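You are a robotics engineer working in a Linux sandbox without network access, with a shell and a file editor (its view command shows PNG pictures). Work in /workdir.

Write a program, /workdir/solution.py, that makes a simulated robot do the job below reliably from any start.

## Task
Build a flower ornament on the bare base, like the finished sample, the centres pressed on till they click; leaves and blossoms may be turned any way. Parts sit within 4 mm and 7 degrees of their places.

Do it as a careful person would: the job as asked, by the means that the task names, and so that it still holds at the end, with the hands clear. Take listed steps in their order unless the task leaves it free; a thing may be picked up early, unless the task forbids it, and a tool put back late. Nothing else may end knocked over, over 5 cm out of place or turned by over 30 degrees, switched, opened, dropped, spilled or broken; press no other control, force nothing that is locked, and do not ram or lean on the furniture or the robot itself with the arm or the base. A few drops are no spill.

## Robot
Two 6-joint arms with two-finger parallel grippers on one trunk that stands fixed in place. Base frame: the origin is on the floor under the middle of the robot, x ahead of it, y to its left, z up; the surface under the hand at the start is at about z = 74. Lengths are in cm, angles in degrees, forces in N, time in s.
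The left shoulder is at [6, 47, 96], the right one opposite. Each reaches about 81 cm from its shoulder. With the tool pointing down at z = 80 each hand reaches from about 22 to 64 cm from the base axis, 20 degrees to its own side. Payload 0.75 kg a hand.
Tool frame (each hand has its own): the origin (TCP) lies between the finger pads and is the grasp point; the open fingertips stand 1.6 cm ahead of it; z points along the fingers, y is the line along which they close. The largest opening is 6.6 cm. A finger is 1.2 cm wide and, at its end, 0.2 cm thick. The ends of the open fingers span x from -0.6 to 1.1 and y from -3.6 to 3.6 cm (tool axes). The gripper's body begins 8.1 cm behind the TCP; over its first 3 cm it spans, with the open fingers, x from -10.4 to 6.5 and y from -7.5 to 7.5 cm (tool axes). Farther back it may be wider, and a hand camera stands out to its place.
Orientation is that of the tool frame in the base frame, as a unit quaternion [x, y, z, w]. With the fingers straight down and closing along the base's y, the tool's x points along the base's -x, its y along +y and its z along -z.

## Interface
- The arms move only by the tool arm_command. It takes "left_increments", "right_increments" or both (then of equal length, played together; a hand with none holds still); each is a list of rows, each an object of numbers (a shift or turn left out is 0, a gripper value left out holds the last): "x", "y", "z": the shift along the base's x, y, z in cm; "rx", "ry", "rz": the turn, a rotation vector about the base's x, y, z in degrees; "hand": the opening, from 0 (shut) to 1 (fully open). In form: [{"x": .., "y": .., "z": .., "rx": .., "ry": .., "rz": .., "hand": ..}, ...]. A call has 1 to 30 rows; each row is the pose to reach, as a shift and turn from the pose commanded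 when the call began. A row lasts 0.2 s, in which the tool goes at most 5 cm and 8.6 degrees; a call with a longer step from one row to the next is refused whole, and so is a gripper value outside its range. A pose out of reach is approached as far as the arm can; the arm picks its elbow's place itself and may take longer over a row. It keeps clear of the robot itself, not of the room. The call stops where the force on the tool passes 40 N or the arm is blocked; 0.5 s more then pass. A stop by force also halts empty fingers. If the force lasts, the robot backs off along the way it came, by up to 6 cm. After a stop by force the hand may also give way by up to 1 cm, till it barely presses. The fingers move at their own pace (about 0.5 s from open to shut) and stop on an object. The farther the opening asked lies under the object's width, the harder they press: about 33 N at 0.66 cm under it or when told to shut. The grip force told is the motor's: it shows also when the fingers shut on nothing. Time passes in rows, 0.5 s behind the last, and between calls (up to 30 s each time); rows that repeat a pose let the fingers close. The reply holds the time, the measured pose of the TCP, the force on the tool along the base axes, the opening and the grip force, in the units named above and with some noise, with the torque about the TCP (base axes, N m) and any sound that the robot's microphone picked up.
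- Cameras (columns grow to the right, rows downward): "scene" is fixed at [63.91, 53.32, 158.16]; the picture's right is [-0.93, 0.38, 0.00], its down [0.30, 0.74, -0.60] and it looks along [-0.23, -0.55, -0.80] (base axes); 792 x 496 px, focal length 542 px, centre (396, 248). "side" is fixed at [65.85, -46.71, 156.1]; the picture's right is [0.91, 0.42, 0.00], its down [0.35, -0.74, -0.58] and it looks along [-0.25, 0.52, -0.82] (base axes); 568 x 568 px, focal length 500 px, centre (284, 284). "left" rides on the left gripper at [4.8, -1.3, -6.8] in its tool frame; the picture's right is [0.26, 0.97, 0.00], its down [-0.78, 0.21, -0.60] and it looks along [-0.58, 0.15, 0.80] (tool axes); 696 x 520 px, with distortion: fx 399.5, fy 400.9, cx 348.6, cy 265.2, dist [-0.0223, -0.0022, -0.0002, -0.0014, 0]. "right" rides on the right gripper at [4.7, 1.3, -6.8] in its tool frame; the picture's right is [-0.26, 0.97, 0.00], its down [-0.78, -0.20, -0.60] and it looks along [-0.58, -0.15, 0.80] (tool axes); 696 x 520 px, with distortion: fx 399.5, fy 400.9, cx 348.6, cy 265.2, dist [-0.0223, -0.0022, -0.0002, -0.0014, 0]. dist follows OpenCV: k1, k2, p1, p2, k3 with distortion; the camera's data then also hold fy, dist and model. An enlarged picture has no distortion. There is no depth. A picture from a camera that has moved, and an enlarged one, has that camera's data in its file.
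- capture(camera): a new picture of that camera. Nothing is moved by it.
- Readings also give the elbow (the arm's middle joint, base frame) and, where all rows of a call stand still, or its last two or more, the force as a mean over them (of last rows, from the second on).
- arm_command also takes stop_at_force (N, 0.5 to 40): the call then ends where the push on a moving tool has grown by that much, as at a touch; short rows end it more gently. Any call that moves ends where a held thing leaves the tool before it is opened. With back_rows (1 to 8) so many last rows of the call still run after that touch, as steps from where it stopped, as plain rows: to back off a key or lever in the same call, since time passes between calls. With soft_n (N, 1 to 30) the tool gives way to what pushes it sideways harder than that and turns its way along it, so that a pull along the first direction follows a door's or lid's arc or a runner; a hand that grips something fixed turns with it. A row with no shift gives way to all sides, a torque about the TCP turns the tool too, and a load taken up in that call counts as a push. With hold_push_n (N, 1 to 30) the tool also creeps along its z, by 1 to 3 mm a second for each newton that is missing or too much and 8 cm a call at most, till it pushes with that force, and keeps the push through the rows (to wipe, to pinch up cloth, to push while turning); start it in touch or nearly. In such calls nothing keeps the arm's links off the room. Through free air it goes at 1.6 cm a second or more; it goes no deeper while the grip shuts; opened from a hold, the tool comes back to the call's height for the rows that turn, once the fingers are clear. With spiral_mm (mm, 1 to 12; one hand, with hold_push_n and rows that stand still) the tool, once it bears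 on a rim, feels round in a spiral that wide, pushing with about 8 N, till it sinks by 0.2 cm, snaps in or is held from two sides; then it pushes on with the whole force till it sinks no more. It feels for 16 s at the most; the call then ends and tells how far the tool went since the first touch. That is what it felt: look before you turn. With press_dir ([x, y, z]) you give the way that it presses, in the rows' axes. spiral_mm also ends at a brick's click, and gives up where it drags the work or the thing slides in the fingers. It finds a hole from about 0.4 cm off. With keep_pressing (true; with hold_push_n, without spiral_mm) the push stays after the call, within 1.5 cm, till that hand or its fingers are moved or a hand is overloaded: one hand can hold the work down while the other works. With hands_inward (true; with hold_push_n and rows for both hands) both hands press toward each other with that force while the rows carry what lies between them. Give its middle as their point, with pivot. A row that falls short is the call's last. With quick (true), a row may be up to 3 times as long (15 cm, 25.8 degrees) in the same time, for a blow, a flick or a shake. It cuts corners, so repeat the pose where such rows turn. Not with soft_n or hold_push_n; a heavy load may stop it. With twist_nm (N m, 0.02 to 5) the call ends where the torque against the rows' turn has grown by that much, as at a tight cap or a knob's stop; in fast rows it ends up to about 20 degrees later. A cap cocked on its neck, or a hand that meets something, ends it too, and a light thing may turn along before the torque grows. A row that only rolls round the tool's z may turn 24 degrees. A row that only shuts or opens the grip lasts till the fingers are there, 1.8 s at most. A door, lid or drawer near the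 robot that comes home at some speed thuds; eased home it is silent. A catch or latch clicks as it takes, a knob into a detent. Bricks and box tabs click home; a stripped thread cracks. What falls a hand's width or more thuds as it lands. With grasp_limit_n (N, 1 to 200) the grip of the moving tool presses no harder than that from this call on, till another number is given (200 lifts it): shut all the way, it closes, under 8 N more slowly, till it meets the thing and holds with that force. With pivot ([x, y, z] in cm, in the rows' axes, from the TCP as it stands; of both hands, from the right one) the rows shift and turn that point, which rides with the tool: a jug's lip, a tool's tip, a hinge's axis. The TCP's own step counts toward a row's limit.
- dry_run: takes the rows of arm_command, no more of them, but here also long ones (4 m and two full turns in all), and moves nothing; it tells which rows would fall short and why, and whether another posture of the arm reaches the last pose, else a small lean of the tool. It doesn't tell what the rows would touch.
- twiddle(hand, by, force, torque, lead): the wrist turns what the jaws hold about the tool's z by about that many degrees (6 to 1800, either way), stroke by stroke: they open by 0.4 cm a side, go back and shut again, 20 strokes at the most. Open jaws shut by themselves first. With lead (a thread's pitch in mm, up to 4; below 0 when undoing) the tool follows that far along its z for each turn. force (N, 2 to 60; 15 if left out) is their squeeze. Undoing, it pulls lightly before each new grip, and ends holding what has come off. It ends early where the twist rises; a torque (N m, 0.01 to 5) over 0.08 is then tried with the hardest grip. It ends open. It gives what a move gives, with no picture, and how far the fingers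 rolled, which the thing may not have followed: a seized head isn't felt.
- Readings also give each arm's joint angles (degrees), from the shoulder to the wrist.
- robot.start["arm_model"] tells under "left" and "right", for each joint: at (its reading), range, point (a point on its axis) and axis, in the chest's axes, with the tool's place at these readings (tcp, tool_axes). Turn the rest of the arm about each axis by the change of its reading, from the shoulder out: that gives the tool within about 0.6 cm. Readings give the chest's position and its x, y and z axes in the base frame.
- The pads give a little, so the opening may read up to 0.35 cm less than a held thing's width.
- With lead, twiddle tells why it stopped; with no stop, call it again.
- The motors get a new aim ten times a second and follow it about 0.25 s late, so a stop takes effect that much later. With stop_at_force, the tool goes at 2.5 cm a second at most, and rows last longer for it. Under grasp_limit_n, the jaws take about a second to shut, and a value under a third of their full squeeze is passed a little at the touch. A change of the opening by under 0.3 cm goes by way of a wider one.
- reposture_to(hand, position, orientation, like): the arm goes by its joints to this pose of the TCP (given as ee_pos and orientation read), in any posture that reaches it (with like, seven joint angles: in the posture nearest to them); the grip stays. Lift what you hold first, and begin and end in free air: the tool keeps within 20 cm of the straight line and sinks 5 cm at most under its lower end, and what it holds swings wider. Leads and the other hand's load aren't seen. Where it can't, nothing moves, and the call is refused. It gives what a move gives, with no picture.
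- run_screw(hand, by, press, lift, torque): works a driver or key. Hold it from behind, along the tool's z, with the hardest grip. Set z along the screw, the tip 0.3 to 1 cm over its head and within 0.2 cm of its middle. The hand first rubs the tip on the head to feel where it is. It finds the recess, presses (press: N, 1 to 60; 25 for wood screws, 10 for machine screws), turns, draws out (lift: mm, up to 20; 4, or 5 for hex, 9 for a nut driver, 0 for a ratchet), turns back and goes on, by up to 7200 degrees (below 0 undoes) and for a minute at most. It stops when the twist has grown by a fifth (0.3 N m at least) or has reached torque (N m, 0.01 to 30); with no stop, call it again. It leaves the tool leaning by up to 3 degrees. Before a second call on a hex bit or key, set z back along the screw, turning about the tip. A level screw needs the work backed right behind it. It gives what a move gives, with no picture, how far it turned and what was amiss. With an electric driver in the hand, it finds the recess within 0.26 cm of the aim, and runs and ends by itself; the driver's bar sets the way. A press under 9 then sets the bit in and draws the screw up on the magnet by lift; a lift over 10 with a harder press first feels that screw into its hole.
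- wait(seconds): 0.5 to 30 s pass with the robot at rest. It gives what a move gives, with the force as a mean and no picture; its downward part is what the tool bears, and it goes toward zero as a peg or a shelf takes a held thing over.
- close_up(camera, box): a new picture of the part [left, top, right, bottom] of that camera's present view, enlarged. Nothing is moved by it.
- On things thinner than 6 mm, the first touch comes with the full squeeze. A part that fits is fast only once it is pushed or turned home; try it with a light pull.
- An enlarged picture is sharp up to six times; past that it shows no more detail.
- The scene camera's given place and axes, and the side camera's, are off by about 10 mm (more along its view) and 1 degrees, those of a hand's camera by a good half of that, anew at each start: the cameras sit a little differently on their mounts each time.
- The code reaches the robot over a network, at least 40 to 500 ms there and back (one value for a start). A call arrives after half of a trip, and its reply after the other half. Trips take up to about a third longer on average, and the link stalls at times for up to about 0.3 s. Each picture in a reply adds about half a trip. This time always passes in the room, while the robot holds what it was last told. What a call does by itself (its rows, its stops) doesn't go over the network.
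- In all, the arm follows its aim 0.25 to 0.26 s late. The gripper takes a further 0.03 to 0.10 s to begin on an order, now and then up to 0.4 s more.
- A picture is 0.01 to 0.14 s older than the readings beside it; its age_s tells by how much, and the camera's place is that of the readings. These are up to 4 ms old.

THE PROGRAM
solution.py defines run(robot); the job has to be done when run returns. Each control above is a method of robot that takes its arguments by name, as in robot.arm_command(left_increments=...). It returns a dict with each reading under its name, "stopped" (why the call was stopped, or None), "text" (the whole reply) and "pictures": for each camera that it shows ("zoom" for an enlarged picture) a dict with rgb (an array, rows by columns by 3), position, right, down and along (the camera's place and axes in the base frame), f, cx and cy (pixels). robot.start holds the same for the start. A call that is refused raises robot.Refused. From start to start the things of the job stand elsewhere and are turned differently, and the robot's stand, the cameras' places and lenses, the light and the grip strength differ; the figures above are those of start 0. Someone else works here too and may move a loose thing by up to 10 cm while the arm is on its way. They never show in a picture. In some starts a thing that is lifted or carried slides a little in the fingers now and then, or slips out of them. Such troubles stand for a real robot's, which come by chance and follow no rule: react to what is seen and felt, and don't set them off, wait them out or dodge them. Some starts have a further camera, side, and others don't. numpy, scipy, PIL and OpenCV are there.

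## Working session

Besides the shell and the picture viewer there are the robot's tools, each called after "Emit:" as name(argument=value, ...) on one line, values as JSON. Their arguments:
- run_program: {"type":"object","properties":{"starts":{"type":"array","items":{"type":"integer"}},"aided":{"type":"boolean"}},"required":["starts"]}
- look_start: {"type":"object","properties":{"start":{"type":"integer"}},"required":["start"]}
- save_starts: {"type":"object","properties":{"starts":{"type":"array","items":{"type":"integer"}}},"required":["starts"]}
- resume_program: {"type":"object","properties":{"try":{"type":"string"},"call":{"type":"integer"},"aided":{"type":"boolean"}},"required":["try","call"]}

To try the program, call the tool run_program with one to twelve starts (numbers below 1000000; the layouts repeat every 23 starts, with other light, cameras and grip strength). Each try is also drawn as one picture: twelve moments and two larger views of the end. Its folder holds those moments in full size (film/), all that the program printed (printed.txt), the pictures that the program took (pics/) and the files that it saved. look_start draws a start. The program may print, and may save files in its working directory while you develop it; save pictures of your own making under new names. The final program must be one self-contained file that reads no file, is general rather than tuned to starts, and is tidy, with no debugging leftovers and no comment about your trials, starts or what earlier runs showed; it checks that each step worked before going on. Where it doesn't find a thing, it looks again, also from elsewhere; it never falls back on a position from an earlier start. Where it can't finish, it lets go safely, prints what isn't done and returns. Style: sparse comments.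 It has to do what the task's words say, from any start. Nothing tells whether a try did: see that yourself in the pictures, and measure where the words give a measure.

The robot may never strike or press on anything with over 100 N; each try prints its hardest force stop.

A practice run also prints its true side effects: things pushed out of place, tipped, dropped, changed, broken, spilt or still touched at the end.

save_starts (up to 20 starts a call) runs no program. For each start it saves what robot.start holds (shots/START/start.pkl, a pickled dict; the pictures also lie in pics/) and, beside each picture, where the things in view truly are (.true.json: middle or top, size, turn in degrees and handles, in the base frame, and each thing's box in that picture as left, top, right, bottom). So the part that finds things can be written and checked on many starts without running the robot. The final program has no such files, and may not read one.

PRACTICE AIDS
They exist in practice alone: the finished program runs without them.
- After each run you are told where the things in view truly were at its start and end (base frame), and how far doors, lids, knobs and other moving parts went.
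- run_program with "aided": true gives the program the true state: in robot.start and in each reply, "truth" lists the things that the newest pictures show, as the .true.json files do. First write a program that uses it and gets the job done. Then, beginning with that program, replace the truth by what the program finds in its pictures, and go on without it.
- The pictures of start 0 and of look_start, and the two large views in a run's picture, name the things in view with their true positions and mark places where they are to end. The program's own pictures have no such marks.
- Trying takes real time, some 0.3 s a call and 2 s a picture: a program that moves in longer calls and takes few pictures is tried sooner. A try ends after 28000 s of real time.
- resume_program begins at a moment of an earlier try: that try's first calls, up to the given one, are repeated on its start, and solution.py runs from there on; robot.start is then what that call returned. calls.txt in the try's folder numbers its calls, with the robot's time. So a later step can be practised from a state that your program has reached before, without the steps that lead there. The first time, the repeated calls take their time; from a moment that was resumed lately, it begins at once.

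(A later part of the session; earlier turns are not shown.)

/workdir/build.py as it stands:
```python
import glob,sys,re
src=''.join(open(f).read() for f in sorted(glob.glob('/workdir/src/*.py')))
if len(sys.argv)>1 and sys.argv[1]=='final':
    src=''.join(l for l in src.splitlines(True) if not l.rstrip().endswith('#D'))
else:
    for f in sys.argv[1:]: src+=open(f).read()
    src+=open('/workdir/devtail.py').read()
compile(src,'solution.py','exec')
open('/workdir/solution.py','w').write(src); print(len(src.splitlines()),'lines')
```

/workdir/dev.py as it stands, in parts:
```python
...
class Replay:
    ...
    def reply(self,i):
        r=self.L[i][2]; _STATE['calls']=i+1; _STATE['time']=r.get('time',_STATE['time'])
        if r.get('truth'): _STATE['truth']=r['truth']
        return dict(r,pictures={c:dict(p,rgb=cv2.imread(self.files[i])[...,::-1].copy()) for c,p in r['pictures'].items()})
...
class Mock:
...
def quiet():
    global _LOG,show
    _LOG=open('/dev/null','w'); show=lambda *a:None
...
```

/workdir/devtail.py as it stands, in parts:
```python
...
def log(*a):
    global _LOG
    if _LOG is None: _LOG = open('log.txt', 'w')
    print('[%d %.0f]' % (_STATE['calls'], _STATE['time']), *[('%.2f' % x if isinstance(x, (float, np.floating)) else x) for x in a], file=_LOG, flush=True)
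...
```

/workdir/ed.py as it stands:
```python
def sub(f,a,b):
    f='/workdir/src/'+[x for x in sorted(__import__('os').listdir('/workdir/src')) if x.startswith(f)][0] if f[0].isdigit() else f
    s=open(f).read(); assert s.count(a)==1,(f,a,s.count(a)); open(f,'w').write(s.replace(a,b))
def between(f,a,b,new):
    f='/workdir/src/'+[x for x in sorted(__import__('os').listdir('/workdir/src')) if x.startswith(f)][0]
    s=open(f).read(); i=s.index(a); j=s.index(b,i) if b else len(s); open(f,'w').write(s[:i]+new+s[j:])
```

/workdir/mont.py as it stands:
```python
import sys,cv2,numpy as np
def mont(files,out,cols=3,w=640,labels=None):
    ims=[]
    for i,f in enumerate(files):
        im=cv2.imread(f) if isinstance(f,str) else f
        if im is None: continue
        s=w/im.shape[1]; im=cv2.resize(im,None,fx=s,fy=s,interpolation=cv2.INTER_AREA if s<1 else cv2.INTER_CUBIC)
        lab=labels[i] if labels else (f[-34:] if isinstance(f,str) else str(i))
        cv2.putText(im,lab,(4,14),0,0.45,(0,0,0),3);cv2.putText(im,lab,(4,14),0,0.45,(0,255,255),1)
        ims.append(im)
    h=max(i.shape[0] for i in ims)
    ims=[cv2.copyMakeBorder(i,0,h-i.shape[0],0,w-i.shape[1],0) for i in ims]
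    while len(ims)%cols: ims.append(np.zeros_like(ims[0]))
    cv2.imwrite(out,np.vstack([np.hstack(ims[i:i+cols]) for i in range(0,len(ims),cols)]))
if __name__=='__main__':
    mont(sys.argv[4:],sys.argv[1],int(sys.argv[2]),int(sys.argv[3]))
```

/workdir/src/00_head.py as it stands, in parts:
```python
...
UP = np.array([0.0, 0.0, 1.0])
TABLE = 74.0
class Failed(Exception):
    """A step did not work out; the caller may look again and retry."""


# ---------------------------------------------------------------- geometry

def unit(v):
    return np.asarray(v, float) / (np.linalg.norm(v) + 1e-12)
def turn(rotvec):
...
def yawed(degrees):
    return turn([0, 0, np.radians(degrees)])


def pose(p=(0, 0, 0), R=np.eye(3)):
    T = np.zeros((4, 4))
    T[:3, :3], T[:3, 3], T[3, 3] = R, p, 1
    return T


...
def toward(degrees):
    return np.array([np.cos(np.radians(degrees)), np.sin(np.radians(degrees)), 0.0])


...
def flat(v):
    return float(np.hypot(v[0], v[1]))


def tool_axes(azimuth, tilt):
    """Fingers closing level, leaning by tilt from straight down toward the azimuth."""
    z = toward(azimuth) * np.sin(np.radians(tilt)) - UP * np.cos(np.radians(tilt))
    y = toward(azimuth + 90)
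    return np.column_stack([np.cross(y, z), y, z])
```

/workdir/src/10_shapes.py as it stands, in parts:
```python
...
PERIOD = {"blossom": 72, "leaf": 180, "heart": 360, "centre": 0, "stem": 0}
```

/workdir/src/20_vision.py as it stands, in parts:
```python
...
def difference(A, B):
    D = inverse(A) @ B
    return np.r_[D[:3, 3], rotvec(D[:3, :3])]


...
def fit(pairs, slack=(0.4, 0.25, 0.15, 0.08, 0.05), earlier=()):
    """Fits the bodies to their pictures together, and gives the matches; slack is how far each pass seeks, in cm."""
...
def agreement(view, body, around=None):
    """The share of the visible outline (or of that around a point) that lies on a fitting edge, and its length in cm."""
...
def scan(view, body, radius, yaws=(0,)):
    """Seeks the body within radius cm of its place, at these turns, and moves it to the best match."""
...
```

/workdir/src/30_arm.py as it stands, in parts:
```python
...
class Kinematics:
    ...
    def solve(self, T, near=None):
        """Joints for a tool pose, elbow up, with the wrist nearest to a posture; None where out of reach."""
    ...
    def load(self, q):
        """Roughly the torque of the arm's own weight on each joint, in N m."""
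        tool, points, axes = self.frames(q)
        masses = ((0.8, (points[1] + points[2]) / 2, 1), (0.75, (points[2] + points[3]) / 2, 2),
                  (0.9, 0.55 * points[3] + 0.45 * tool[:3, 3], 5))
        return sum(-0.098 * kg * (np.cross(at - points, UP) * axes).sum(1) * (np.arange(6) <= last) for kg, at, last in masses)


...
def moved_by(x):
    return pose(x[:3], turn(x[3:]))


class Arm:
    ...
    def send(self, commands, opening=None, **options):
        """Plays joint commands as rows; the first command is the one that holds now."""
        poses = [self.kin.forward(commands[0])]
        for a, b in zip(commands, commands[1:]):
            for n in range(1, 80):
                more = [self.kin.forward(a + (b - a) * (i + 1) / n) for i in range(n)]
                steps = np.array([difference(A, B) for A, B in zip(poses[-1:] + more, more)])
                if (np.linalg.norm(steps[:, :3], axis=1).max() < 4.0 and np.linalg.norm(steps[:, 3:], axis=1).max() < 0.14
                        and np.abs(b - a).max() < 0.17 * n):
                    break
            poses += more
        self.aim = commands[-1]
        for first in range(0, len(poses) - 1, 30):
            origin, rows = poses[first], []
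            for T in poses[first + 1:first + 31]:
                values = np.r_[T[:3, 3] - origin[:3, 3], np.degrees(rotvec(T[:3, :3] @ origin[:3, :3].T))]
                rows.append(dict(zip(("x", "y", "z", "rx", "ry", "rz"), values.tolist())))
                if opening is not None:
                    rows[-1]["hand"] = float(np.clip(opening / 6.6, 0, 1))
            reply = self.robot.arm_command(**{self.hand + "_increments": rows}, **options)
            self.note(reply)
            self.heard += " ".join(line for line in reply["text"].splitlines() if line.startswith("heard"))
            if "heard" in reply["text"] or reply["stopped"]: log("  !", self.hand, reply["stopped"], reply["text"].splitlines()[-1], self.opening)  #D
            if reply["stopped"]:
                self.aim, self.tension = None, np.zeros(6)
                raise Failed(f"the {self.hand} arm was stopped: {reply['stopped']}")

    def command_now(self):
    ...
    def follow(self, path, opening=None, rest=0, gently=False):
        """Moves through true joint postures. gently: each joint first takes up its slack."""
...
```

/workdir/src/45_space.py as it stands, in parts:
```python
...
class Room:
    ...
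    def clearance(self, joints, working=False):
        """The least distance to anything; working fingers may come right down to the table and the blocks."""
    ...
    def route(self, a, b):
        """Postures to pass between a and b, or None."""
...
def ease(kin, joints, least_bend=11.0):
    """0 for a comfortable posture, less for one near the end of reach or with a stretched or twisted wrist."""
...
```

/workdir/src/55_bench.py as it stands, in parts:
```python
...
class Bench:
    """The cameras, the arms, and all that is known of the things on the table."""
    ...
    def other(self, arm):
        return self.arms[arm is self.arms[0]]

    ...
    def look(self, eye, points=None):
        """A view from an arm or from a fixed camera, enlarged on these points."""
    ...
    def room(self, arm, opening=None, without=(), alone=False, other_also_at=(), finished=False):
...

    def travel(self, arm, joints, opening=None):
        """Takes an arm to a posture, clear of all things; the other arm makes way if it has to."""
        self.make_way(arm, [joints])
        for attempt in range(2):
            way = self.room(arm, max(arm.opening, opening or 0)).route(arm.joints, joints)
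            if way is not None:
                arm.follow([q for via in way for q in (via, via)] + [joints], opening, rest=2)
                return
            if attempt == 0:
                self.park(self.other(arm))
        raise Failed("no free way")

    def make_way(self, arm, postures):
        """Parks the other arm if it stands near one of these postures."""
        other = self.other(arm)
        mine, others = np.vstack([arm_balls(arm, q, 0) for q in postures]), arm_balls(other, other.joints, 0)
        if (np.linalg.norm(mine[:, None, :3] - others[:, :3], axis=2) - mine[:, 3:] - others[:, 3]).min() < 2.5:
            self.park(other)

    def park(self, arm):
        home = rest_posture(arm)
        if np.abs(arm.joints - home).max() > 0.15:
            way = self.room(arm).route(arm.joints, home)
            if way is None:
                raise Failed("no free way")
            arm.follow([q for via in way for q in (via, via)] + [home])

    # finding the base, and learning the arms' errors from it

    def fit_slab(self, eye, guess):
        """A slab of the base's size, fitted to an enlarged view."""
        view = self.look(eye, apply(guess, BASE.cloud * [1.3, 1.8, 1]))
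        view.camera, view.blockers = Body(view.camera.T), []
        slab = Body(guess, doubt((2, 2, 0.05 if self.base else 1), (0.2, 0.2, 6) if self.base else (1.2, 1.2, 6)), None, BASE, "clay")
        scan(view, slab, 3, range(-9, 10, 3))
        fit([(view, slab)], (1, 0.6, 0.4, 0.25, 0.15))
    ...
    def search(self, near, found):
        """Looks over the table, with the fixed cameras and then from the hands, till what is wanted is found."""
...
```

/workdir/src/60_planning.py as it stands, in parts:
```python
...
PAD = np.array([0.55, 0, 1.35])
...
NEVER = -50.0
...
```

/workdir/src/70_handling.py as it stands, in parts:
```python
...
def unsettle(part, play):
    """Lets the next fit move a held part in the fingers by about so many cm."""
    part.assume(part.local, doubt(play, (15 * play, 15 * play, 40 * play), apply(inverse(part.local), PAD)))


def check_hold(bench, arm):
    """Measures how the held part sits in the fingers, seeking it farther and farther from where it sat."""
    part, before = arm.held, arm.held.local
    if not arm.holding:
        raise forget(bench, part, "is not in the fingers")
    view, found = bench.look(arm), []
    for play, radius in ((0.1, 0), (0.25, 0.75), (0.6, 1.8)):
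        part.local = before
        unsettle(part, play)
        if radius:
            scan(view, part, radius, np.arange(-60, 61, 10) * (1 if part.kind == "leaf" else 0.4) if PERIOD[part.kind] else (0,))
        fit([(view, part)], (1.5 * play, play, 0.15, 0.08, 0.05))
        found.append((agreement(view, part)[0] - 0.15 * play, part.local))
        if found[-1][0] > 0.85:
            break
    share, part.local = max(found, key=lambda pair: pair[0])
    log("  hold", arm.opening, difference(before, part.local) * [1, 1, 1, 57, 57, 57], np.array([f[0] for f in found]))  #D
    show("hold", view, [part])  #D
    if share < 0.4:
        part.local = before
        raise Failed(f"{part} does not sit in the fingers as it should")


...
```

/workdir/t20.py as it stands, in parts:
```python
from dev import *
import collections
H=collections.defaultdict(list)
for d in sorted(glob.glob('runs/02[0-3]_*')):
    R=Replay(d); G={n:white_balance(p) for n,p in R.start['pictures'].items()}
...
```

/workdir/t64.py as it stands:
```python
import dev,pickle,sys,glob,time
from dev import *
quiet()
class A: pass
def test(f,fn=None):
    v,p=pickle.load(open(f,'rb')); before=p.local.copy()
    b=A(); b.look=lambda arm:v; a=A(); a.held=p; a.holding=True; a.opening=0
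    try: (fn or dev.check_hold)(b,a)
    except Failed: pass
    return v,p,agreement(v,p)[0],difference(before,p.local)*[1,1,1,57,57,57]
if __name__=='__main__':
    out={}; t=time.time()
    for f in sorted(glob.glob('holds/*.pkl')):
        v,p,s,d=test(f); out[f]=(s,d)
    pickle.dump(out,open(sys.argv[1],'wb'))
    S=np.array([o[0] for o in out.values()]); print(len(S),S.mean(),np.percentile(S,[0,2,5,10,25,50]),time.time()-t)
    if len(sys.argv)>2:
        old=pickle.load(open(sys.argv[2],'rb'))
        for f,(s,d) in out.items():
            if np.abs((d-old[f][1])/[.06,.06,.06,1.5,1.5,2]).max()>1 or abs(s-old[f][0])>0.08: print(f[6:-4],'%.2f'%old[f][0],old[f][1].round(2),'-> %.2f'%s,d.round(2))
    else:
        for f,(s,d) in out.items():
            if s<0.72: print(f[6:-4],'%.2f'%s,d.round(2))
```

View /workdir/v.png

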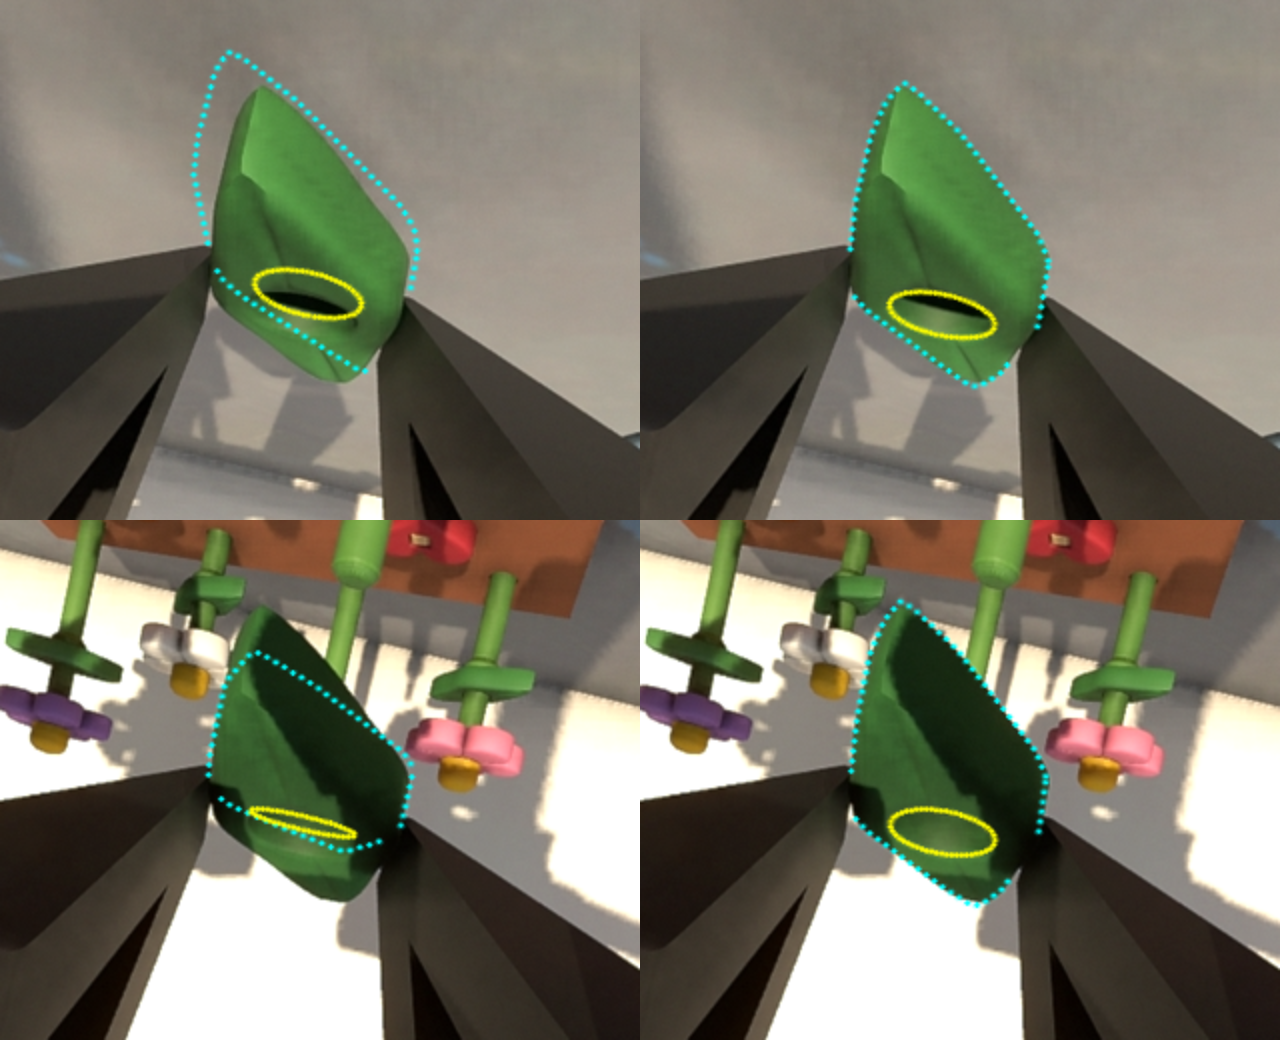

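```bash
cd /workdir && cat > t66.py <<'E'
from t64 import *
def make(stages,pen):
    def ch(bench,arm):
        part,before=arm.held,arm.held.local
        view,found=bench.look(arm),[]
        for k,(play,radius,pitch) in enumerate(stages):
            part.local=pose(PAD,turn([0,np.radians(pitch),0]))@pose(-PAD)@before
            unsettle(part,play)
            if radius: scan(view, part, radius, np.arange(-60, 61, 10) * (1 if part.kind == "leaf" else 0.4) if PERIOD[part.kind] else (0,))
            fit([(view, part)], (1.5 * play, play, 0.15, 0.08, 0.05))
            s=agreement(view,part)[0]; found.append((s-pen(play,radius,pitch),part.local))
            if s>0.865: break
        part.local=max(found,key=lambda p:p[0])[1]
    return ch
V=dict(old=make(((0.1,0,0),(0.25,0.75,0),(0.6,1.8,0)),lambda p,r,t:0.15*p),
  pitch=make(((0.1,0,0),(0.25,0.75,0),(0.25,0.75,-12),(0.25,0.75,12),(0.6,1.8,0)),lambda p,r,t:0.15*p+0.05*(r>0)),
  noscan=make(((0.1,0,0),(0.25,0.75,0),(0.3,0,0),(0.6,1.8,0)),lambda p,r,t:0.15*p+0.05*(p>0.1)),
  tight=make(((0.1,0,0),(0.25,0.75,0),(0.1,0.75,0),(0.6,1.8,0)),lambda p,r,t:0.15*p+0.05*(r>0)))
if __name__=='__main__':
  old=pickle.load(open('h0.pkl','rb')); rng=np.random.default_rng(int(sys.argv[1]))
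  if sys.argv[1]=='0':
    for f in ('029_start71_535_leaf','029_start71_537_leaf','029_start71_081_heart','029_start71_113_heart','028_start68_100_heart'):
      for n,fn in V.items(): print(f,n,*test('holds/'+f+'.pkl',fn)[2:])
  F=[f for f in old if old[f][0]>0.75][int(sys.argv[1])::2]; bad={n:collections.Counter() for n in V}; tot=collections.Counter(); t0=time.time()
  for f in F:
    if time.time()-t0>480: break
    v,p=pickle.load(open(f,'rb')); good=p.local@moved_by(old[f][1]/[1,1,1,57,57,57])
    d=rng.normal(size=3)*[.25,.05,.25]; a=np.radians(rng.normal(size=3)*[1,4,1]); y=rng.normal()*(10 if p.kind=='leaf' else 3)
    start=pose(PAD+d,turn(a))@pose(-PAD)@good@pose(R=yawed(y)); tot[p.kind]+=1
    for n,fn in V.items():
        p.local=start; b=A(); b.look=lambda arm:v; a=A(); a.held=p; fn(b,a)
        e=difference(good,p.local); wrong=agreement(v,p)[0]<old[f][0]-0.12 or np.degrees(flat(e[3:]))>7
        bad[n][p.kind]+=wrong
  print(tot); [print(n,dict(c)) for n,c in bad.items()]
E
(OMP_NUM_THREADS=1 python3 t66.py 0 > a.txt 2>&1 & OMP_NUM_THREADS=1 python3 t66.py 1 > b.txt 2>&1; wait); cat a.txt b.txt
```

```text
029_start71_535_leaf old 0.5438640936953701 [-0.06 -0.01  0.07  4.99 13.82 -9.03]
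029_start71_535_leaf pitch 0.889790408311428 [ 0.18 -0.11  0.2  -1.54 -0.71 -7.87]
029_start71_535_leaf noscan 0.5438640936953701 [-0.06 -0.01  0.07  4.99 13.82 -9.03]
029_start71_535_leaf tight 0.9188695280665591 [ 0.12 -0.09  0.21 -0.81 -0.13 -8.04]
029_start71_537_leaf old 0.4622668487021557 [ 0.22 -0.01  0.46  6.5  -7.22  1.57]
029_start71_537_leaf pitch 0.8718824355085474 [  0.34  -0.09   0.16  -5.86 -15.67   1.35]
029_start71_537_leaf noscan 0.8812904543052287 [  0.31  -0.09   0.16  -5.56 -15.37   1.25]
029_start71_537_leaf tight 0.4622668487021557 [ 0.22 -0.01  0.46  6.5  -7.22  1.57]
029_start71_081_heart old 0.7429640602398433 [-0.13  0.17 -0.29 17.12  4.76 -4.92]
029_start71_081_heart pitch 0.6874661560063738 [ 0.01 -0.   -0.01  0.41  0.12 -0.03]
029_start71_081_heart noscan 0.6874661560063738 [ 0.01 -0.   -0.01  0.41  0.12 -0.03]
029_start71_081_heart tight 0.6874661560063738 [ 0.01 -0.   -0.01  0.41  0.12 -0.03]
029_start71_113_heart old 0.7202640111854323 [-0.13  0.18 -0.26 16.41  4.42 -4.81]
029_start71_113_heart pitch 0.6728784926532939 [ 0.01  0.01  0.01 -0.06 -0.29  0.16]
029_start71_113_heart noscan 0.6728784926532939 [ 0.01  0.01  0.01 -0.06 -0.29  0.16]
029_start71_113_heart tight 0.6728784926532939 [ 0.01  0.01  0.01 -0.06 -0.29  0.16]
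028_start68_100_heart old 0.5742702067083013 [-0.03 -0.19 -0.26 10.4   0.74 -0.81]
028_start68_100_heart pitch 0.5934041551206217 [-0.04 -0.1  -0.23 13.27  1.73 -1.63]
028_start68_100_heart noscan 0.5742702067083013 [-0.03 -0.19 -0.26 10.4   0.74 -0.81]
028_start68_100_heart tight 0.5582323368471255 [ 0.03 -0.19  0.05 -0.04 -0.54  0.31]
Counter({'centre': 37, 'leaf': 37, 'stem': 32, 'blossom': 31, 'heart': 19})
old {'heart': np.int64(0), 'centre': np.int64(2), 'leaf': np.int64(3), 'stem': np.int64(0), 'blossom': np.int64(0)}
pitch {'heart': np.int64(0), 'centre': np.int64(2), 'leaf': np.int64(2), 'stem': np.int64(0), 'blossom': np.int64(0)}
noscan {'heart': np.int64(0), 'centre': np.int64(3), 'leaf': np.int64(2), 'stem': np.int64(0), 'blossom': np.int64(0)}
tight {'heart': np.int64(0), 'centre': np.int64(2), 'leaf': np.int64(1), 'stem': np.int64(0), 'blossom': np.int64(0)}
Counter({'centre': 37, 'leaf': 37, 'stem': 32, 'blossom': 32, 'heart': 17})
old {'heart': np.int64(0), 'centre': np.int64(0), 'leaf': np.int64(2), 'stem': np.int64(0), 'blossom': np.int64(0)}
pitch {'heart': np.int64(0), 'centre': np.int64(0), 'leaf': np.int64(2), 'stem': np.int64(0), 'blossom': np.int64(0)}
noscan {'heart': np.int64(0), 'centre': np.int64(0), 'leaf': np.int64(2), 'stem': np.int64(0), 'blossom': np.int64(0)}
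tight {'heart': np.int64(0), 'centre': np.int64(0), 'leaf': np.int64(1), 'stem': np.int64(0), 'blossom': np.int64(0)}
```

```bash
cd /workdir && cat > e61.py <<'E'
from ed import *
sub('70','((0.1, 0), (0.25, 0.75), (0.6, 1.8)):','((0.1, 0), (0.1, 0.75), (0.25, 0.75), (0.6, 1.8)):')
sub('70','''        found.append((agreement(view, part)[0] - 0.15 * play, part.local))
        if found[-1][0] > 0.85:
            break
    share, part.local = max(found, key=lambda pair: pair[0])
''','''        share = agreement(view, part)[0]
        found.append((share - 0.15 * play - 0.05 * (radius > 0), part.local))
        if share > 0.87:
            break
    share, part.local = max(found, key=lambda pair: pair[0])
''')
sub('70','''    if share < 0.4:
        part.local = before''','''    if share < 0.35:
        part.local = before''')
sub('00','''    """A step did not work out; the caller may look again and retry."""
''','''    """A step did not work out; the caller may look again and retry."""


class FellShort(Failed):
    """An arm stopped well short of where it was sent, as it may where its wrist comes straight."""
''')
sub('30','''            if reply["stopped"]:
                self.aim, self.tension = None, np.zeros(6)
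                raise Failed(f"the {self.hand} arm was stopped: {reply['stopped']}")
''','''            if reply["stopped"] or np.linalg.norm(difference(self.read, poses[first + len(rows)]) * [1, 1, 1, 25, 25, 25]) > 7:
                log("  ! short", difference(self.read, poses[first + len(rows)]), np.degrees(self.q))  #D
                self.aim, self.tension = None, np.zeros(6)
                if reply["stopped"]:
                    raise Failed(f"the {self.hand} arm was stopped: {reply['stopped']}")
                raise FellShort(f"the {self.hand} arm fell short")
''')
between('55','    def travel(self','    def make_way','''    def go(self, arm, joints, opening=None, rest=0):
        """Follows a free way to a posture, and a new one from wherever the arm falls short; tells whether it got there."""
        for _ in range(3):
            way = self.room(arm, max(arm.opening, opening or 0)).route(arm.joints, joints)
            if way is None:
                break
            with contextlib.suppress(FellShort):
                arm.follow([q for via in way for q in (via, via)] + [joints], opening, rest)
                return True
        return False

    def travel(self, arm, joints, opening=None):
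        """Takes an arm to a posture, clear of all things; the other arm makes way if it has to."""
        self.make_way(arm, [joints])
        if not self.go(arm, joints, opening, rest=2):
            self.park(self.other(arm))
            if not self.go(arm, joints, opening, rest=2):
                raise Failed(f"there is no free way for the {arm.hand} arm")

''')
between('55','        if np.abs(arm.joints - home).max() > 0.15:','    # finding the base','''        if np.abs(arm.joints - home).max() > 0.15 and not self.go(arm, home):
            raise Failed(f"there is no free way back for the {arm.hand} arm")

''')
sub('00','import collections\n','import collections\nimport contextlib\n')
E
python3 e61.py && python3 lint.py | tail -2 && python3 t64.py h1.pkl h0.pkl
```

```text
undefined set()
lines 2548 longest [135, 136, 136, 136, 136, 136, 137, 137, 137, 139] over 140: 0
323 0.9383674429074123 [0.46 0.7  0.8  0.85 0.92 0.96] 59.67217302322388
028_start46_151_leaf 0.98 [  0.19  -0.22  -0.01   0.02  -0.69 -24.62] -> 0.99 [  0.12  -0.17   0.02   0.06  -0.27 -24.64]
028_start68_100_heart 0.57 [-0.03 -0.19 -0.26 10.4   0.74 -0.81] -> 0.56 [ 0.03 -0.19  0.05 -0.04 -0.54  0.31]
029_start71_081_heart 0.74 [-0.13  0.17 -0.29 17.12  4.76 -4.92] -> 0.69 [ 0.01 -0.   -0.01  0.41  0.12 -0.03]
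029_start71_113_heart 0.72 [-0.13  0.18 -0.26 16.41  4.42 -4.81] -> 0.67 [ 0.01  0.01  0.01 -0.06 -0.29  0.16]
029_start71_535_leaf 0.54 [-0.06 -0.01  0.07  4.99 13.82 -9.03] -> 0.92 [ 0.12 -0.09  0.21 -0.81 -0.13 -8.04]
```

```bash
cd /workdir && python3 build.py && cat > t67.py <<'E'
import pickle,sys,glob,numpy as np
from scipy.spatial.transform import Rotation as Ro
out=[]
for d in sorted(glob.glob('runs/02[2-9]_*')):
    try: f=open(d+'/rec.pkl','rb'); last=pickle.load(f)
    except Exception as e: continue
    i=0
    while True:
        try: name,kw,r=pickle.load(f)
        except Exception: break
        i+=1
        if name!='arm_command': continue
        h='left' if 'left_increments' in kw else 'right'
        q=r[h+'_joint angles']; body="robot's body" in r['text']
        if q[0]>66 or body: out.append((d[5:],i,h,q,r[h+'_ee_pos'],body))
seen=set()
for o in sorted(out,key=lambda o:(-o[5],-o[3][0])):
    k=(o[0],o[5],o[1]//25)
    if k not in seen and (o[5] or o[4][2]<78) and len(seen)<16: seen.add(k); print(*o)
E
python3 t67.py
```

```text
2628 lines
029_start80 220 right [72.1, 67.7, 0.0, 39.6, 13.9, 31.4, -25.2] [25.78, 22.22, 78.27] True
029_start80 225 right [72.1, 68.0, 0.0, 40.4, 13.2, 31.2, -24.9] [25.74, 21.84, 77.36] True
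025_start34 404 right [72.0, 67.0, 0.0, 40.5, 13.0, 31.6, -24.8] [25.96, 21.91, 78.37] True
028_start46 153 left [76.8, 60.3, 0.0, 55.0, -43.9, 62.5, 97.8] [31.47, -7.61, 77.36] False
025_start34 854 right [76.3, 50.8, 0.0, 79.8, -51.6, 64.5, 123.7] [31.36, -2.67, 76.78] False
022_start22 392 left [74.6, 48.7, 0.0, 78.3, -38.0, 57.1, 105.8] [29.59, 0.47, 76.21] False
028_start68 327 left [74.6, 48.7, 0.0, 78.3, -38.1, 57.4, 105.8] [29.55, 0.54, 76.21] False
025_start23 106 right [74.3, 55.9, 0.0, 61.3, -29.0, 64.4, 98.0] [29.35, 3.9, 76.17] False
028_start46 74 right [74.2, 53.9, 0.0, 62.1, -28.4, 66.1, 97.4] [29.33, 3.48, 77.7] False
028_start46 75 right [74.2, 56.1, 0.0, 60.5, -28.5, 65.8, 97.9] [29.41, 3.72, 76.39] False
022_start16 159 right [73.8, 43.3, 0.0, 89.0, -48.3, 55.6, 118.1] [31.23, -4.26, 77.85] False
029_start71 94 right [73.7, 57.1, 0.0, 59.8, -36.7, 65.3, 105.9] [32.16, 3.73, 77.0] False
029_start80 226 right [72.1, 67.9, 0.0, 40.3, 13.6, 31.2, -24.9] [25.66, 21.88, 77.39] False
025_start34 411 right [72.0, 67.5, 0.0, 40.9, 14.2, 29.7, -26.2] [25.88, 22.11, 77.91] False
025_start34 167 left [71.4, 55.8, 0.0, 66.2, -27.5, 23.9, 37.0] [30.35, -13.67, 76.27] False
025_start19 698 right [71.1, 52.9, 0.0, 63.5, -22.7, 73.3, 117.6] [29.76, -0.47, 77.69] False
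```

Emit:
run_program(starts=[80,89,71], aided=false)

```text
start 80: the program ran to its end; ended at 963 s after 491 calls; force stops 0; side effects: none; picture: runs/030_start80/film.png
truly, at the start (base frame, cm): bare clay base middle [56.7, -6.4, 76.2], turned -87.0 degrees; short stem middle [37.1, 16.5, 80.7], turned -96.0 degrees; clay leaf pair middle [68.7, 12.5, 74.5], turned -104.0 degrees; pink clay blossom middle [36.7, 3.4, 74.5], turned -85.0 degrees; tallest stem middle [47.9, 15.5, 82.7], turned -96.0 degrees; clay leaf pair middle [45.8, 0.7, 74.5], turned 8.0 degrees; blue clay blossom middle [33.5, -5.1, 74.5], turned -57.0 degrees; shortest stem middle [42.5, 16.0, 79.7], turned -96.0 degrees; clay leaf pair middle [42.4, -4.9, 74.5], turned -2.0 degrees; white clay blossom middle [44.8, -11.7, 74.5], turned 137.0 degrees; tall stem middle [53.3, 14.9, 81.7], turned -96.0 degrees; clay leaf pair middle [35.1, -23.8, 74.5], turned 105.0 degrees; purple clay blossom middle [73.1, -26.6, 74.5], turned 12.0 degrees; red heart bead middle [56.0, -30.1, 74.6], turned 89.0 degrees; orange heart bead middle [45.9, -21.2, 74.6], turned 91.0 degrees; flower centre middle [44.7, 23.7, 74.7], turned 87.0 degrees
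truly, at the end (base frame, cm): bare clay base middle [56.6, -6.4, 76.2], turned -87.0 degrees; short stem middle [58.3, 4.2, 80.8], turned 144.0 degrees; clay leaf pair middle [76.8, 16.5, 74.5], turned -97.0 degrees; pink clay blossom middle [58.2, 4.1, 85.2], turned -148.0 degrees; tallest stem middle [59.1, -2.8, 82.8], turned 174.0 degrees; clay leaf pair middle [58.3, 4.2, 82.2], turned -39.0 degrees; blue clay blossom middle [33.5, -5.1, 74.5], turned -57.0 degrees; shortest stem middle [59.1, -9.8, 79.8], turned -154.0 degrees; clay leaf pair middle [59.9, -16.6, 84.2], turned 28.0 degrees; white clay blossom middle [59.0, -9.9, 83.2], turned -154.0 degrees; tall stem middle [59.9, -16.7, 81.8], turned -142.0 degrees; clay leaf pair middle [59.1, -9.8, 80.2], turned -145.0 degrees; purple clay blossom middle [60.0, -16.6, 87.2], turned 38.0 degrees; red heart bead middle [53.8, 0.5, 77.8], turned -86.0 degrees; orange heart bead middle [54.6, -13.5, 77.8], turned -87.0 degrees; flower centre middle [58.3, 4.2, 86.5], turned -154.0 degrees
Trying again: the green leaf is not where it was taken to be.
Trying again: the yellow centre is not in the fingers.
Not done: the leaf on the 15.6 cm stem, the blossom on the 15.6 cm stem, the centre on the 15.6 cm stem.

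start 89: the program ran to its end; ended at 944 s after 554 calls; force stops 0; side effects: none; picture: runs/030_start89/film.png
truly, at the start (base frame, cm): bare clay base middle [50.2, 0.7, 76.2], turned -87.0 degrees; short stem middle [37.3, 23.0, 80.7], turned -104.0 degrees; clay leaf pair middle [39.7, -7.6, 74.5], turned -114.0 degrees; pink clay blossom middle [31.1, 11.0, 74.5], turned -91.0 degrees; tallest stem middle [47.8, 20.5, 82.7], turned -104.0 degrees; clay leaf pair middle [37.5, 29.2, 74.5], turned -16.0 degrees; blue clay blossom middle [34.0, 1.1, 74.5], turned -58.0 degrees; shortest stem middle [42.6, 21.7, 79.7], turned -104.0 degrees; clay leaf pair middle [61.3, 18.2, 74.5], turned -25.0 degrees; white clay blossom middle [57.5, -21.2, 74.5], turned 12.0 degrees; tall stem middle [53.1, 19.2, 81.7], turned -104.0 degrees; clay leaf pair middle [66.5, -7.7, 74.5], turned 106.0 degrees; purple clay blossom middle [36.9, -16.0, 74.5], turned -101.0 degrees; red heart bead middle [47.4, -28.4, 74.6], turned -80.0 degrees; orange heart bead middle [25.6, -13.3, 74.6], turned -71.0 degrees; flower centre middle [26.5, 27.7, 74.7], turned -90.0 degrees
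truly, at the end (base frame, cm): bare clay base middle [50.1, 0.6, 76.2], turned -87.0 degrees; short stem middle [51.8, 11.2, 80.8], turned 137.0 degrees; clay leaf pair middle [52.6, -2.8, 80.2], turned -135.0 degrees; pink clay blossom middle [51.7, 11.4, 85.2], turned 123.0 degrees; tallest stem middle [52.6, 4.3, 82.8], turned 128.0 degrees; clay leaf pair middle [52.6, 4.3, 86.2], turned -47.0 degrees; blue clay blossom middle [52.8, 4.3, 89.2], turned 28.0 degrees; shortest stem middle [52.5, -2.8, 79.8], turned 142.0 degrees; clay leaf pair middle [51.8, 11.3, 82.2], turned -29.0 degrees; white clay blossom middle [52.7, -2.8, 83.2], turned 7.0 degrees; tall stem middle [53.3, -9.7, 81.8], turned -38.0 degrees; clay leaf pair middle [53.3, -9.7, 84.2], turned 65.0 degrees; purple clay blossom middle [53.5, -9.6, 87.2], turned 19.0 degrees; red heart bead middle [47.3, 7.5, 77.8], turned -87.0 degrees; orange heart bead middle [48.0, -6.5, 77.8], turned -87.0 degrees; flower centre middle [51.8, 11.2, 86.5], turned 98.0 degrees
Trying again: the green leaf did not come to rest between the fingers.
Trying again: the green leaf is not where it was taken to be.
The ornament is finished.

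start 71: the program ran to its end; ended at 965 s after 577 calls; force stops 0; side effects: none; picture: runs/030_start71/film.png
truly, at the start (base frame, cm): bare clay base middle [44.8, -6.3, 76.2], turned -90.0 degrees; short stem middle [29.3, 15.7, 80.7], turned -93.0 degrees; clay leaf pair middle [65.8, 15.2, 74.5], turned -147.0 degrees; pink clay blossom middle [57.0, 4.9, 74.5], turned -82.0 degrees; tallest stem middle [40.1, 15.1, 82.7], turned -93.0 degrees; clay leaf pair middle [30.8, -5.5, 74.5], turned 79.0 degrees; blue clay blossom middle [25.1, 4.9, 74.5], turned -80.0 degrees; shortest stem middle [34.7, 15.4, 79.7], turned -93.0 degrees; clay leaf pair middle [58.1, -5.9, 74.5], turned 72.0 degrees; white clay blossom middle [59.9, -21.4, 74.5], turned 26.0 degrees; tall stem middle [45.5, 14.8, 81.7], turned -93.0 degrees; clay leaf pair middle [34.7, -16.4, 74.5], turned 48.0 degrees; purple clay blossom middle [40.1, -28.7, 74.5], turned -26.0 degrees; red heart bead middle [53.0, -31.0, 74.6], turned -19.0 degrees; orange heart bead middle [28.1, -21.0, 74.6], turned -94.0 degrees; flower centre middle [51.7, 19.8, 74.7], turned -142.0 degrees
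truly, at the end (base frame, cm): bare clay base middle [44.8, -6.3, 76.2], turned -90.0 degrees; short stem middle [47.0, 4.2, 80.8], turned -109.0 degrees; clay leaf pair middle [47.5, -2.8, 86.2], turned 136.0 degrees; pink clay blossom middle [47.2, 4.1, 85.2], turned -54.0 degrees; tallest stem middle [47.5, -2.8, 82.8], turned 5.0 degrees; clay leaf pair middle [47.0, 4.2, 82.2], turned 108.0 degrees; blue clay blossom middle [47.3, -2.8, 89.2], turned -169.0 degrees; shortest stem middle [47.1, -9.8, 79.8], turned 144.0 degrees; clay leaf pair middle [47.2, -9.8, 80.2], turned 21.0 degrees; white clay blossom middle [47.3, -9.8, 83.2], turned 15.0 degrees; tall stem middle [47.6, -16.8, 81.8], turned 151.0 degrees; clay leaf pair middle [47.6, -16.8, 84.2], turned -40.0 degrees; purple clay blossom middle [47.6, -16.6, 87.2], turned 81.0 degrees; red heart bead middle [42.4, 0.7, 77.8], turned -90.0 degrees; orange heart bead middle [42.4, -13.4, 77.8], turned -90.0 degrees; flower centre middle [47.6, -16.8, 88.5], turned -36.0 degrees
Trying again: the green leaf is not where it was taken to be.
The ornament is finished.
```

```bash
cd /workdir && grep -E "MOVE|FAILED|NO WAY|  !|askew|hooked|dragged" runs/030_start80/log.txt | cut -c1-170 | awk 'NR<=8 || NR>22'; awk -F'[][ ]' '($2>=111 && $2<=125)' runs/030_start80/log.txt | cut -c1-200; grep -h "! short" runs/030_*/log.txt
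```

```text
[46 76] MOVE the red heart [ 56.06 -30.55  73.98] -2.56 right (-138, np.float64(0.39), -0.0) 19 to [ 29. -13.  74.]
[59 122] MOVE the red heart [ 29.3 -12.8  74. ] -0.56 right (138, np.float64(-0.39), -0.0) 37 to the red heart
[85 175] MOVE the orange heart [ 46.1  -21.85  74.  ] -0.01 right (90, np.float64(0.64), -0.0) 26 to the orange heart
[109 222] MOVE drag the green leaf [69.24 12.04 74.01] -2.44 left -116.24 46 [-0.09  5.   -0.  ]
[111 230] FAILED the green leaf is not where it was taken to be
[114 239] MOVE the 9.6 cm stem [43.13 15.71 74.8 ] -0.98 right (72, 0.0, 0.0) 72 to the 9.6 cm stem
[139 288] MOVE the green leaf [ 35.37 -24.01  74.  ] -0.14 right (0, 0.0, 0.0) 32 to the leaf on the 9.6 cm stem
[166 341] MOVE the white blossom [ 45.14 -12.22  73.97] -0.20 right (324, -0.57, 0.0) 32 to the blossom on the 9.6 cm stem
[451 879]   ! right None heard: snap 1.83
[457 885] MOVE the 15.6 cm stem [48.46 15.16 74.78] -0.75 left (48, 0.0, 0.0) 55 to the 15.6 cm stem
[489 951] NO WAY the leaf on the 15.6 cm stem [array([77.34, 16.04, 74.02])]
[489 951] NO WAY the leaf on the 15.6 cm stem [array([77.34, 16.04, 74.02])]
[489 951] NO WAY the leaf on the 15.6 cm stem [array([77.34, 16.04, 74.02])]
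[111 230]   locate leaf [71.62  9.85 74.06] 81.18 0.03 15.14 0.03 lean 0.02 anchor [0.72 0.01 0.25]
[111 230] FAILED the green leaf is not where it was taken to be
[114 239]   spot the green leaf [77.37 16.04 74.46] 82.24 0.44 20.92 1.00
[114 239] MOVE the 9.6 cm stem [43.13 15.71 74.8 ] -0.98 right (72, 0.0, 0.0) 72 to the 9.6 cm stem
[116 250]   locate stem [43.13 15.89 74.8 ] -0.00 0.99 16.85 0.87 lean 0.10 anchor [ 0.01 -0.01 -0.01]
[118 254]   locate stem [43.1  15.77 74.8 ] -0.00 1.00 13.78 0.71 lean 0.12 anchor [-0.03 -0.   -0.02]
[120 259]   at part [ 0.05 -0.17  0.01]
[123 263]   hold 1.09 [ 0.06  0.04 -0.02  0.29 -0.3  -0.08] [0.98]
[125 269]   hold 1.09 [-0.05 -0.06  0.02 -0.28  0.34 -0.19] [0.83 0.78 0.75 0.31]
```

View /workdir/runs/030_start80/film.png

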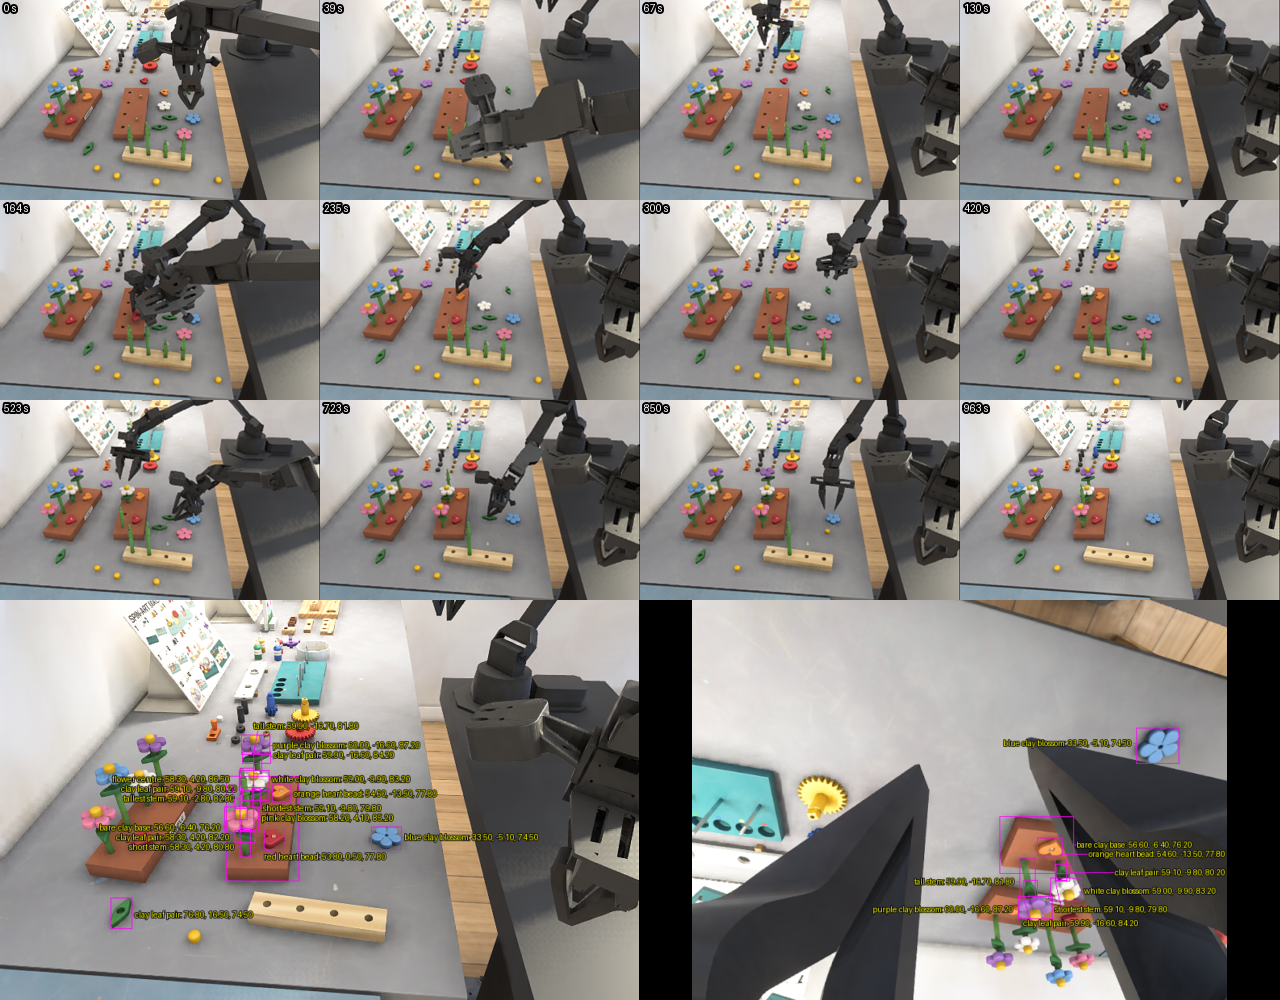

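```bash
cd /workdir && cat > t68.py <<'E'
from dev import *
quiet()
b=Bench(Mock(0)); arm=b.arms[0]; k=arm.kin
print(k.upper,k.fore,k.hand,np.degrees(k.kink),np.degrees(k.limits).T,k.shoulder)
room=b.room(arm,0.0,alone=True)
for roll in (0,10,20,30,40,50,-10,-20,-30,-40,-60,90,130,-130,180):
    best=None
    for tilt in range(30,75,1):
        R=tool_axes(-23,tilt)@yawed(roll)
        tip=min([(x,y,1.66) for x in (0.92,-0.08) for y in (-.15,.15)],key=lambda p:R[2]@p)
        for far in np.arange(82,70,-0.1):
            T=pose(k.shoulder*[1,1,0]+far*toward(-23)+(TABLE+0.65)*UP-R@tip,R); q=k.solve(T)
            if ease(k,q,5)>NEVER:
                if room.clearance(q,True)>-0.15 and (best is None or far>best[0]): best=(far,tilt,np.degrees(q).round(),room.clearance(q,True),ease(k,q))
                break
    print(roll,best)
E
python3 t68.py; python3 - <<'E'
import pickle
s=pickle.load(open('/workdir/shots/0/start.pkl','rb')); print(s['arm_model']['left']['range'], s['arm_model']['left']['at'])
E
```

```text
30.587595524983655 30.007848973226988 19.965835820220494 11.217106638922413 [[-171.56 -100.56    5.44 -171.56 -101.56 -171.56]
 [ 171.56   70.34  174.56  171.56  122.56  171.56]] [ 5.99 47.   96.  ]
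0 (np.float64(74.70000000000041), 56, array([23., 70., 45.,  1.,  8., -1.]), 1.1140379610925777, -99.0)
10 (np.float64(74.70000000000041), 56, array([ 23.,  70.,  45.,  -0.,   8., -10.]), 0.9401259263545398, -99.0)
20 (np.float64(74.70000000000041), 56, array([ 23.,  70.,  45.,  -1.,   8., -19.]), 0.8843488151255485, -99.0)
30 (np.float64(74.80000000000041), 57, array([ 23.,  70.,  46.,  -2.,   7., -27.]), 0.7685521326159375, -99.0)
40 (np.float64(74.80000000000041), 57, array([ 23.,  70.,  46.,  -4.,   6., -36.]), 0.528284199621487, -99.0)
50 (np.float64(74.80000000000041), 57, array([ 24.,  70.,  46.,  -5.,   6., -45.]), -0.11985747856059847, -99.0)
-10 (np.float64(74.9000000000004), 64, array([23., 70., 51., -0., -5., 10.]), -0.08442610397332828, -99.0)
-20 (np.float64(74.9000000000004), 64, array([23., 70., 51., -2., -5., 22.]), 0.26369925920283777, -99.0)
-30 (np.float64(74.9000000000004), 64, array([23., 70., 51., -3., -5., 33.]), 0.0779257147451119, -99.0)
-40 (np.float64(74.80000000000041), 57, array([23., 70., 46.,  4.,  6., 36.]), 0.528284199621487, -99.0)
-60 (np.float64(74.60000000000042), 54, array([22., 70., 45.,  3., 11., 57.]), -0.011159919974625176, np.float64(-1.5887765197415464))
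90 (np.float64(74.50000000000043), 52, array([ 24.,  70.,  44.,  -3.,  14., -86.]), 0.036013927441038596, np.float64(-1.414351038832855))
130 (np.float64(74.60000000000042), 53, array([  23.,   70.,   45.,   -0.,   12., -130.]), -0.028438577494688366, np.float64(-1.5065881201157993))
-130 (np.float64(74.60000000000042), 53, array([ 23.,  70.,  45.,   0.,  12., 130.]), -0.028438577494688366, np.float64(-1.5065881201157993))
180 None
[[-175.0, 175.0], [-104.0, 70.0], [0.0, 0.0], [2.0, 178.0], [-175.0, 175.0], [-105.0, 126.0], [-175.0, 175.0]] [51.98, 17.56, 0.0, 79.64, 0.06, 84.17, 51.77]
```

```bash
cd /workdir && cat > t69.py <<'E'
import glob,re,numpy as np
def vec(s): return np.array(s.split(),float)[:2]
def r(p): return np.hypot(p[0]-6,abs(p[1])-47)
R0=[]
for d in sorted(glob.glob('runs/02[4-9]_*')+glob.glob('runs/03*')):
    try: L=open(d+'/log.txt').read().splitlines()
    except: continue
    R0.append([r(vec(m.group(1))) for l in L for m in [re.search(r'\] part the (?!.*stem)[^\[]*\[([^\]]*)\]',l)] if m])
    n=0; out=[]
    for i,l in enumerate(L):
        m=re.search(r'MOVE (?:drag )?(the [^\[]*)\[([^\]]*)\]',l)
        if m: n+=1; name,p=m.group(1).strip(),vec(m.group(2))
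        if 'FAILED' in l and 'not where it was' in l:
            known=[vec(m.group(1)) for k in L[:i] for m in [re.search(r'(?:part|spot) '+name+r' \[([^\]]*)\]',k)] if m]
            new=[vec(m.group(1)) for k in L[i:i+40] for m in [re.search(r'spot '+name+r' \[([^\]]*)\].* (?:0\.[89]\d|1\.00)$',k)] if m]
            new=[q for q in new if all(np.linalg.norm(q-k)>1.5 for k in known) and np.linalg.norm(q-p)<12]
            if new: out.append('move %d %s r %.0f -> %.0f d %.1f'%(n,name[4:],r(p),r(new[0]),np.linalg.norm(new[0]-p)))
    if out: print(d[5:],'; '.join(out))
print(len(R0),[np.mean([sum(x>t for x in R) for R in R0]).round(2) for t in (62,65,68,70)])
E
python3 t69.py
```

```text
025_start25 move 13 green leaf r 42 -> 44 d 8.1
025_start30 move 13 green leaf r 50 -> 44 d 5.9
025_start40 move 11 green leaf r 54 -> 49 d 5.8
025_start43 move 1 red heart r 46 -> 52 d 7.7
028_start46 move 3 green leaf r 67 -> 73 d 6.3
028_start54 move 20 yellow centre r 48 -> 52 d 5.3
029_start70 move 9 green leaf r 53 -> 55 d 6.8
029_start80 move 7 green leaf r 61 -> 56 d 6.5
029_start83 move 12 green leaf r 45 -> 36 d 9.6
030_start71 move 3 green leaf r 67 -> 59 d 8.9
030_start80 move 4 green leaf r 72 -> 78 d 9.1
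030_start89 move 7 green leaf r 62 -> 59 d 8.7
51 [np.float64(2.2), np.float64(1.75), np.float64(0.96), np.float64(0.51)]
```

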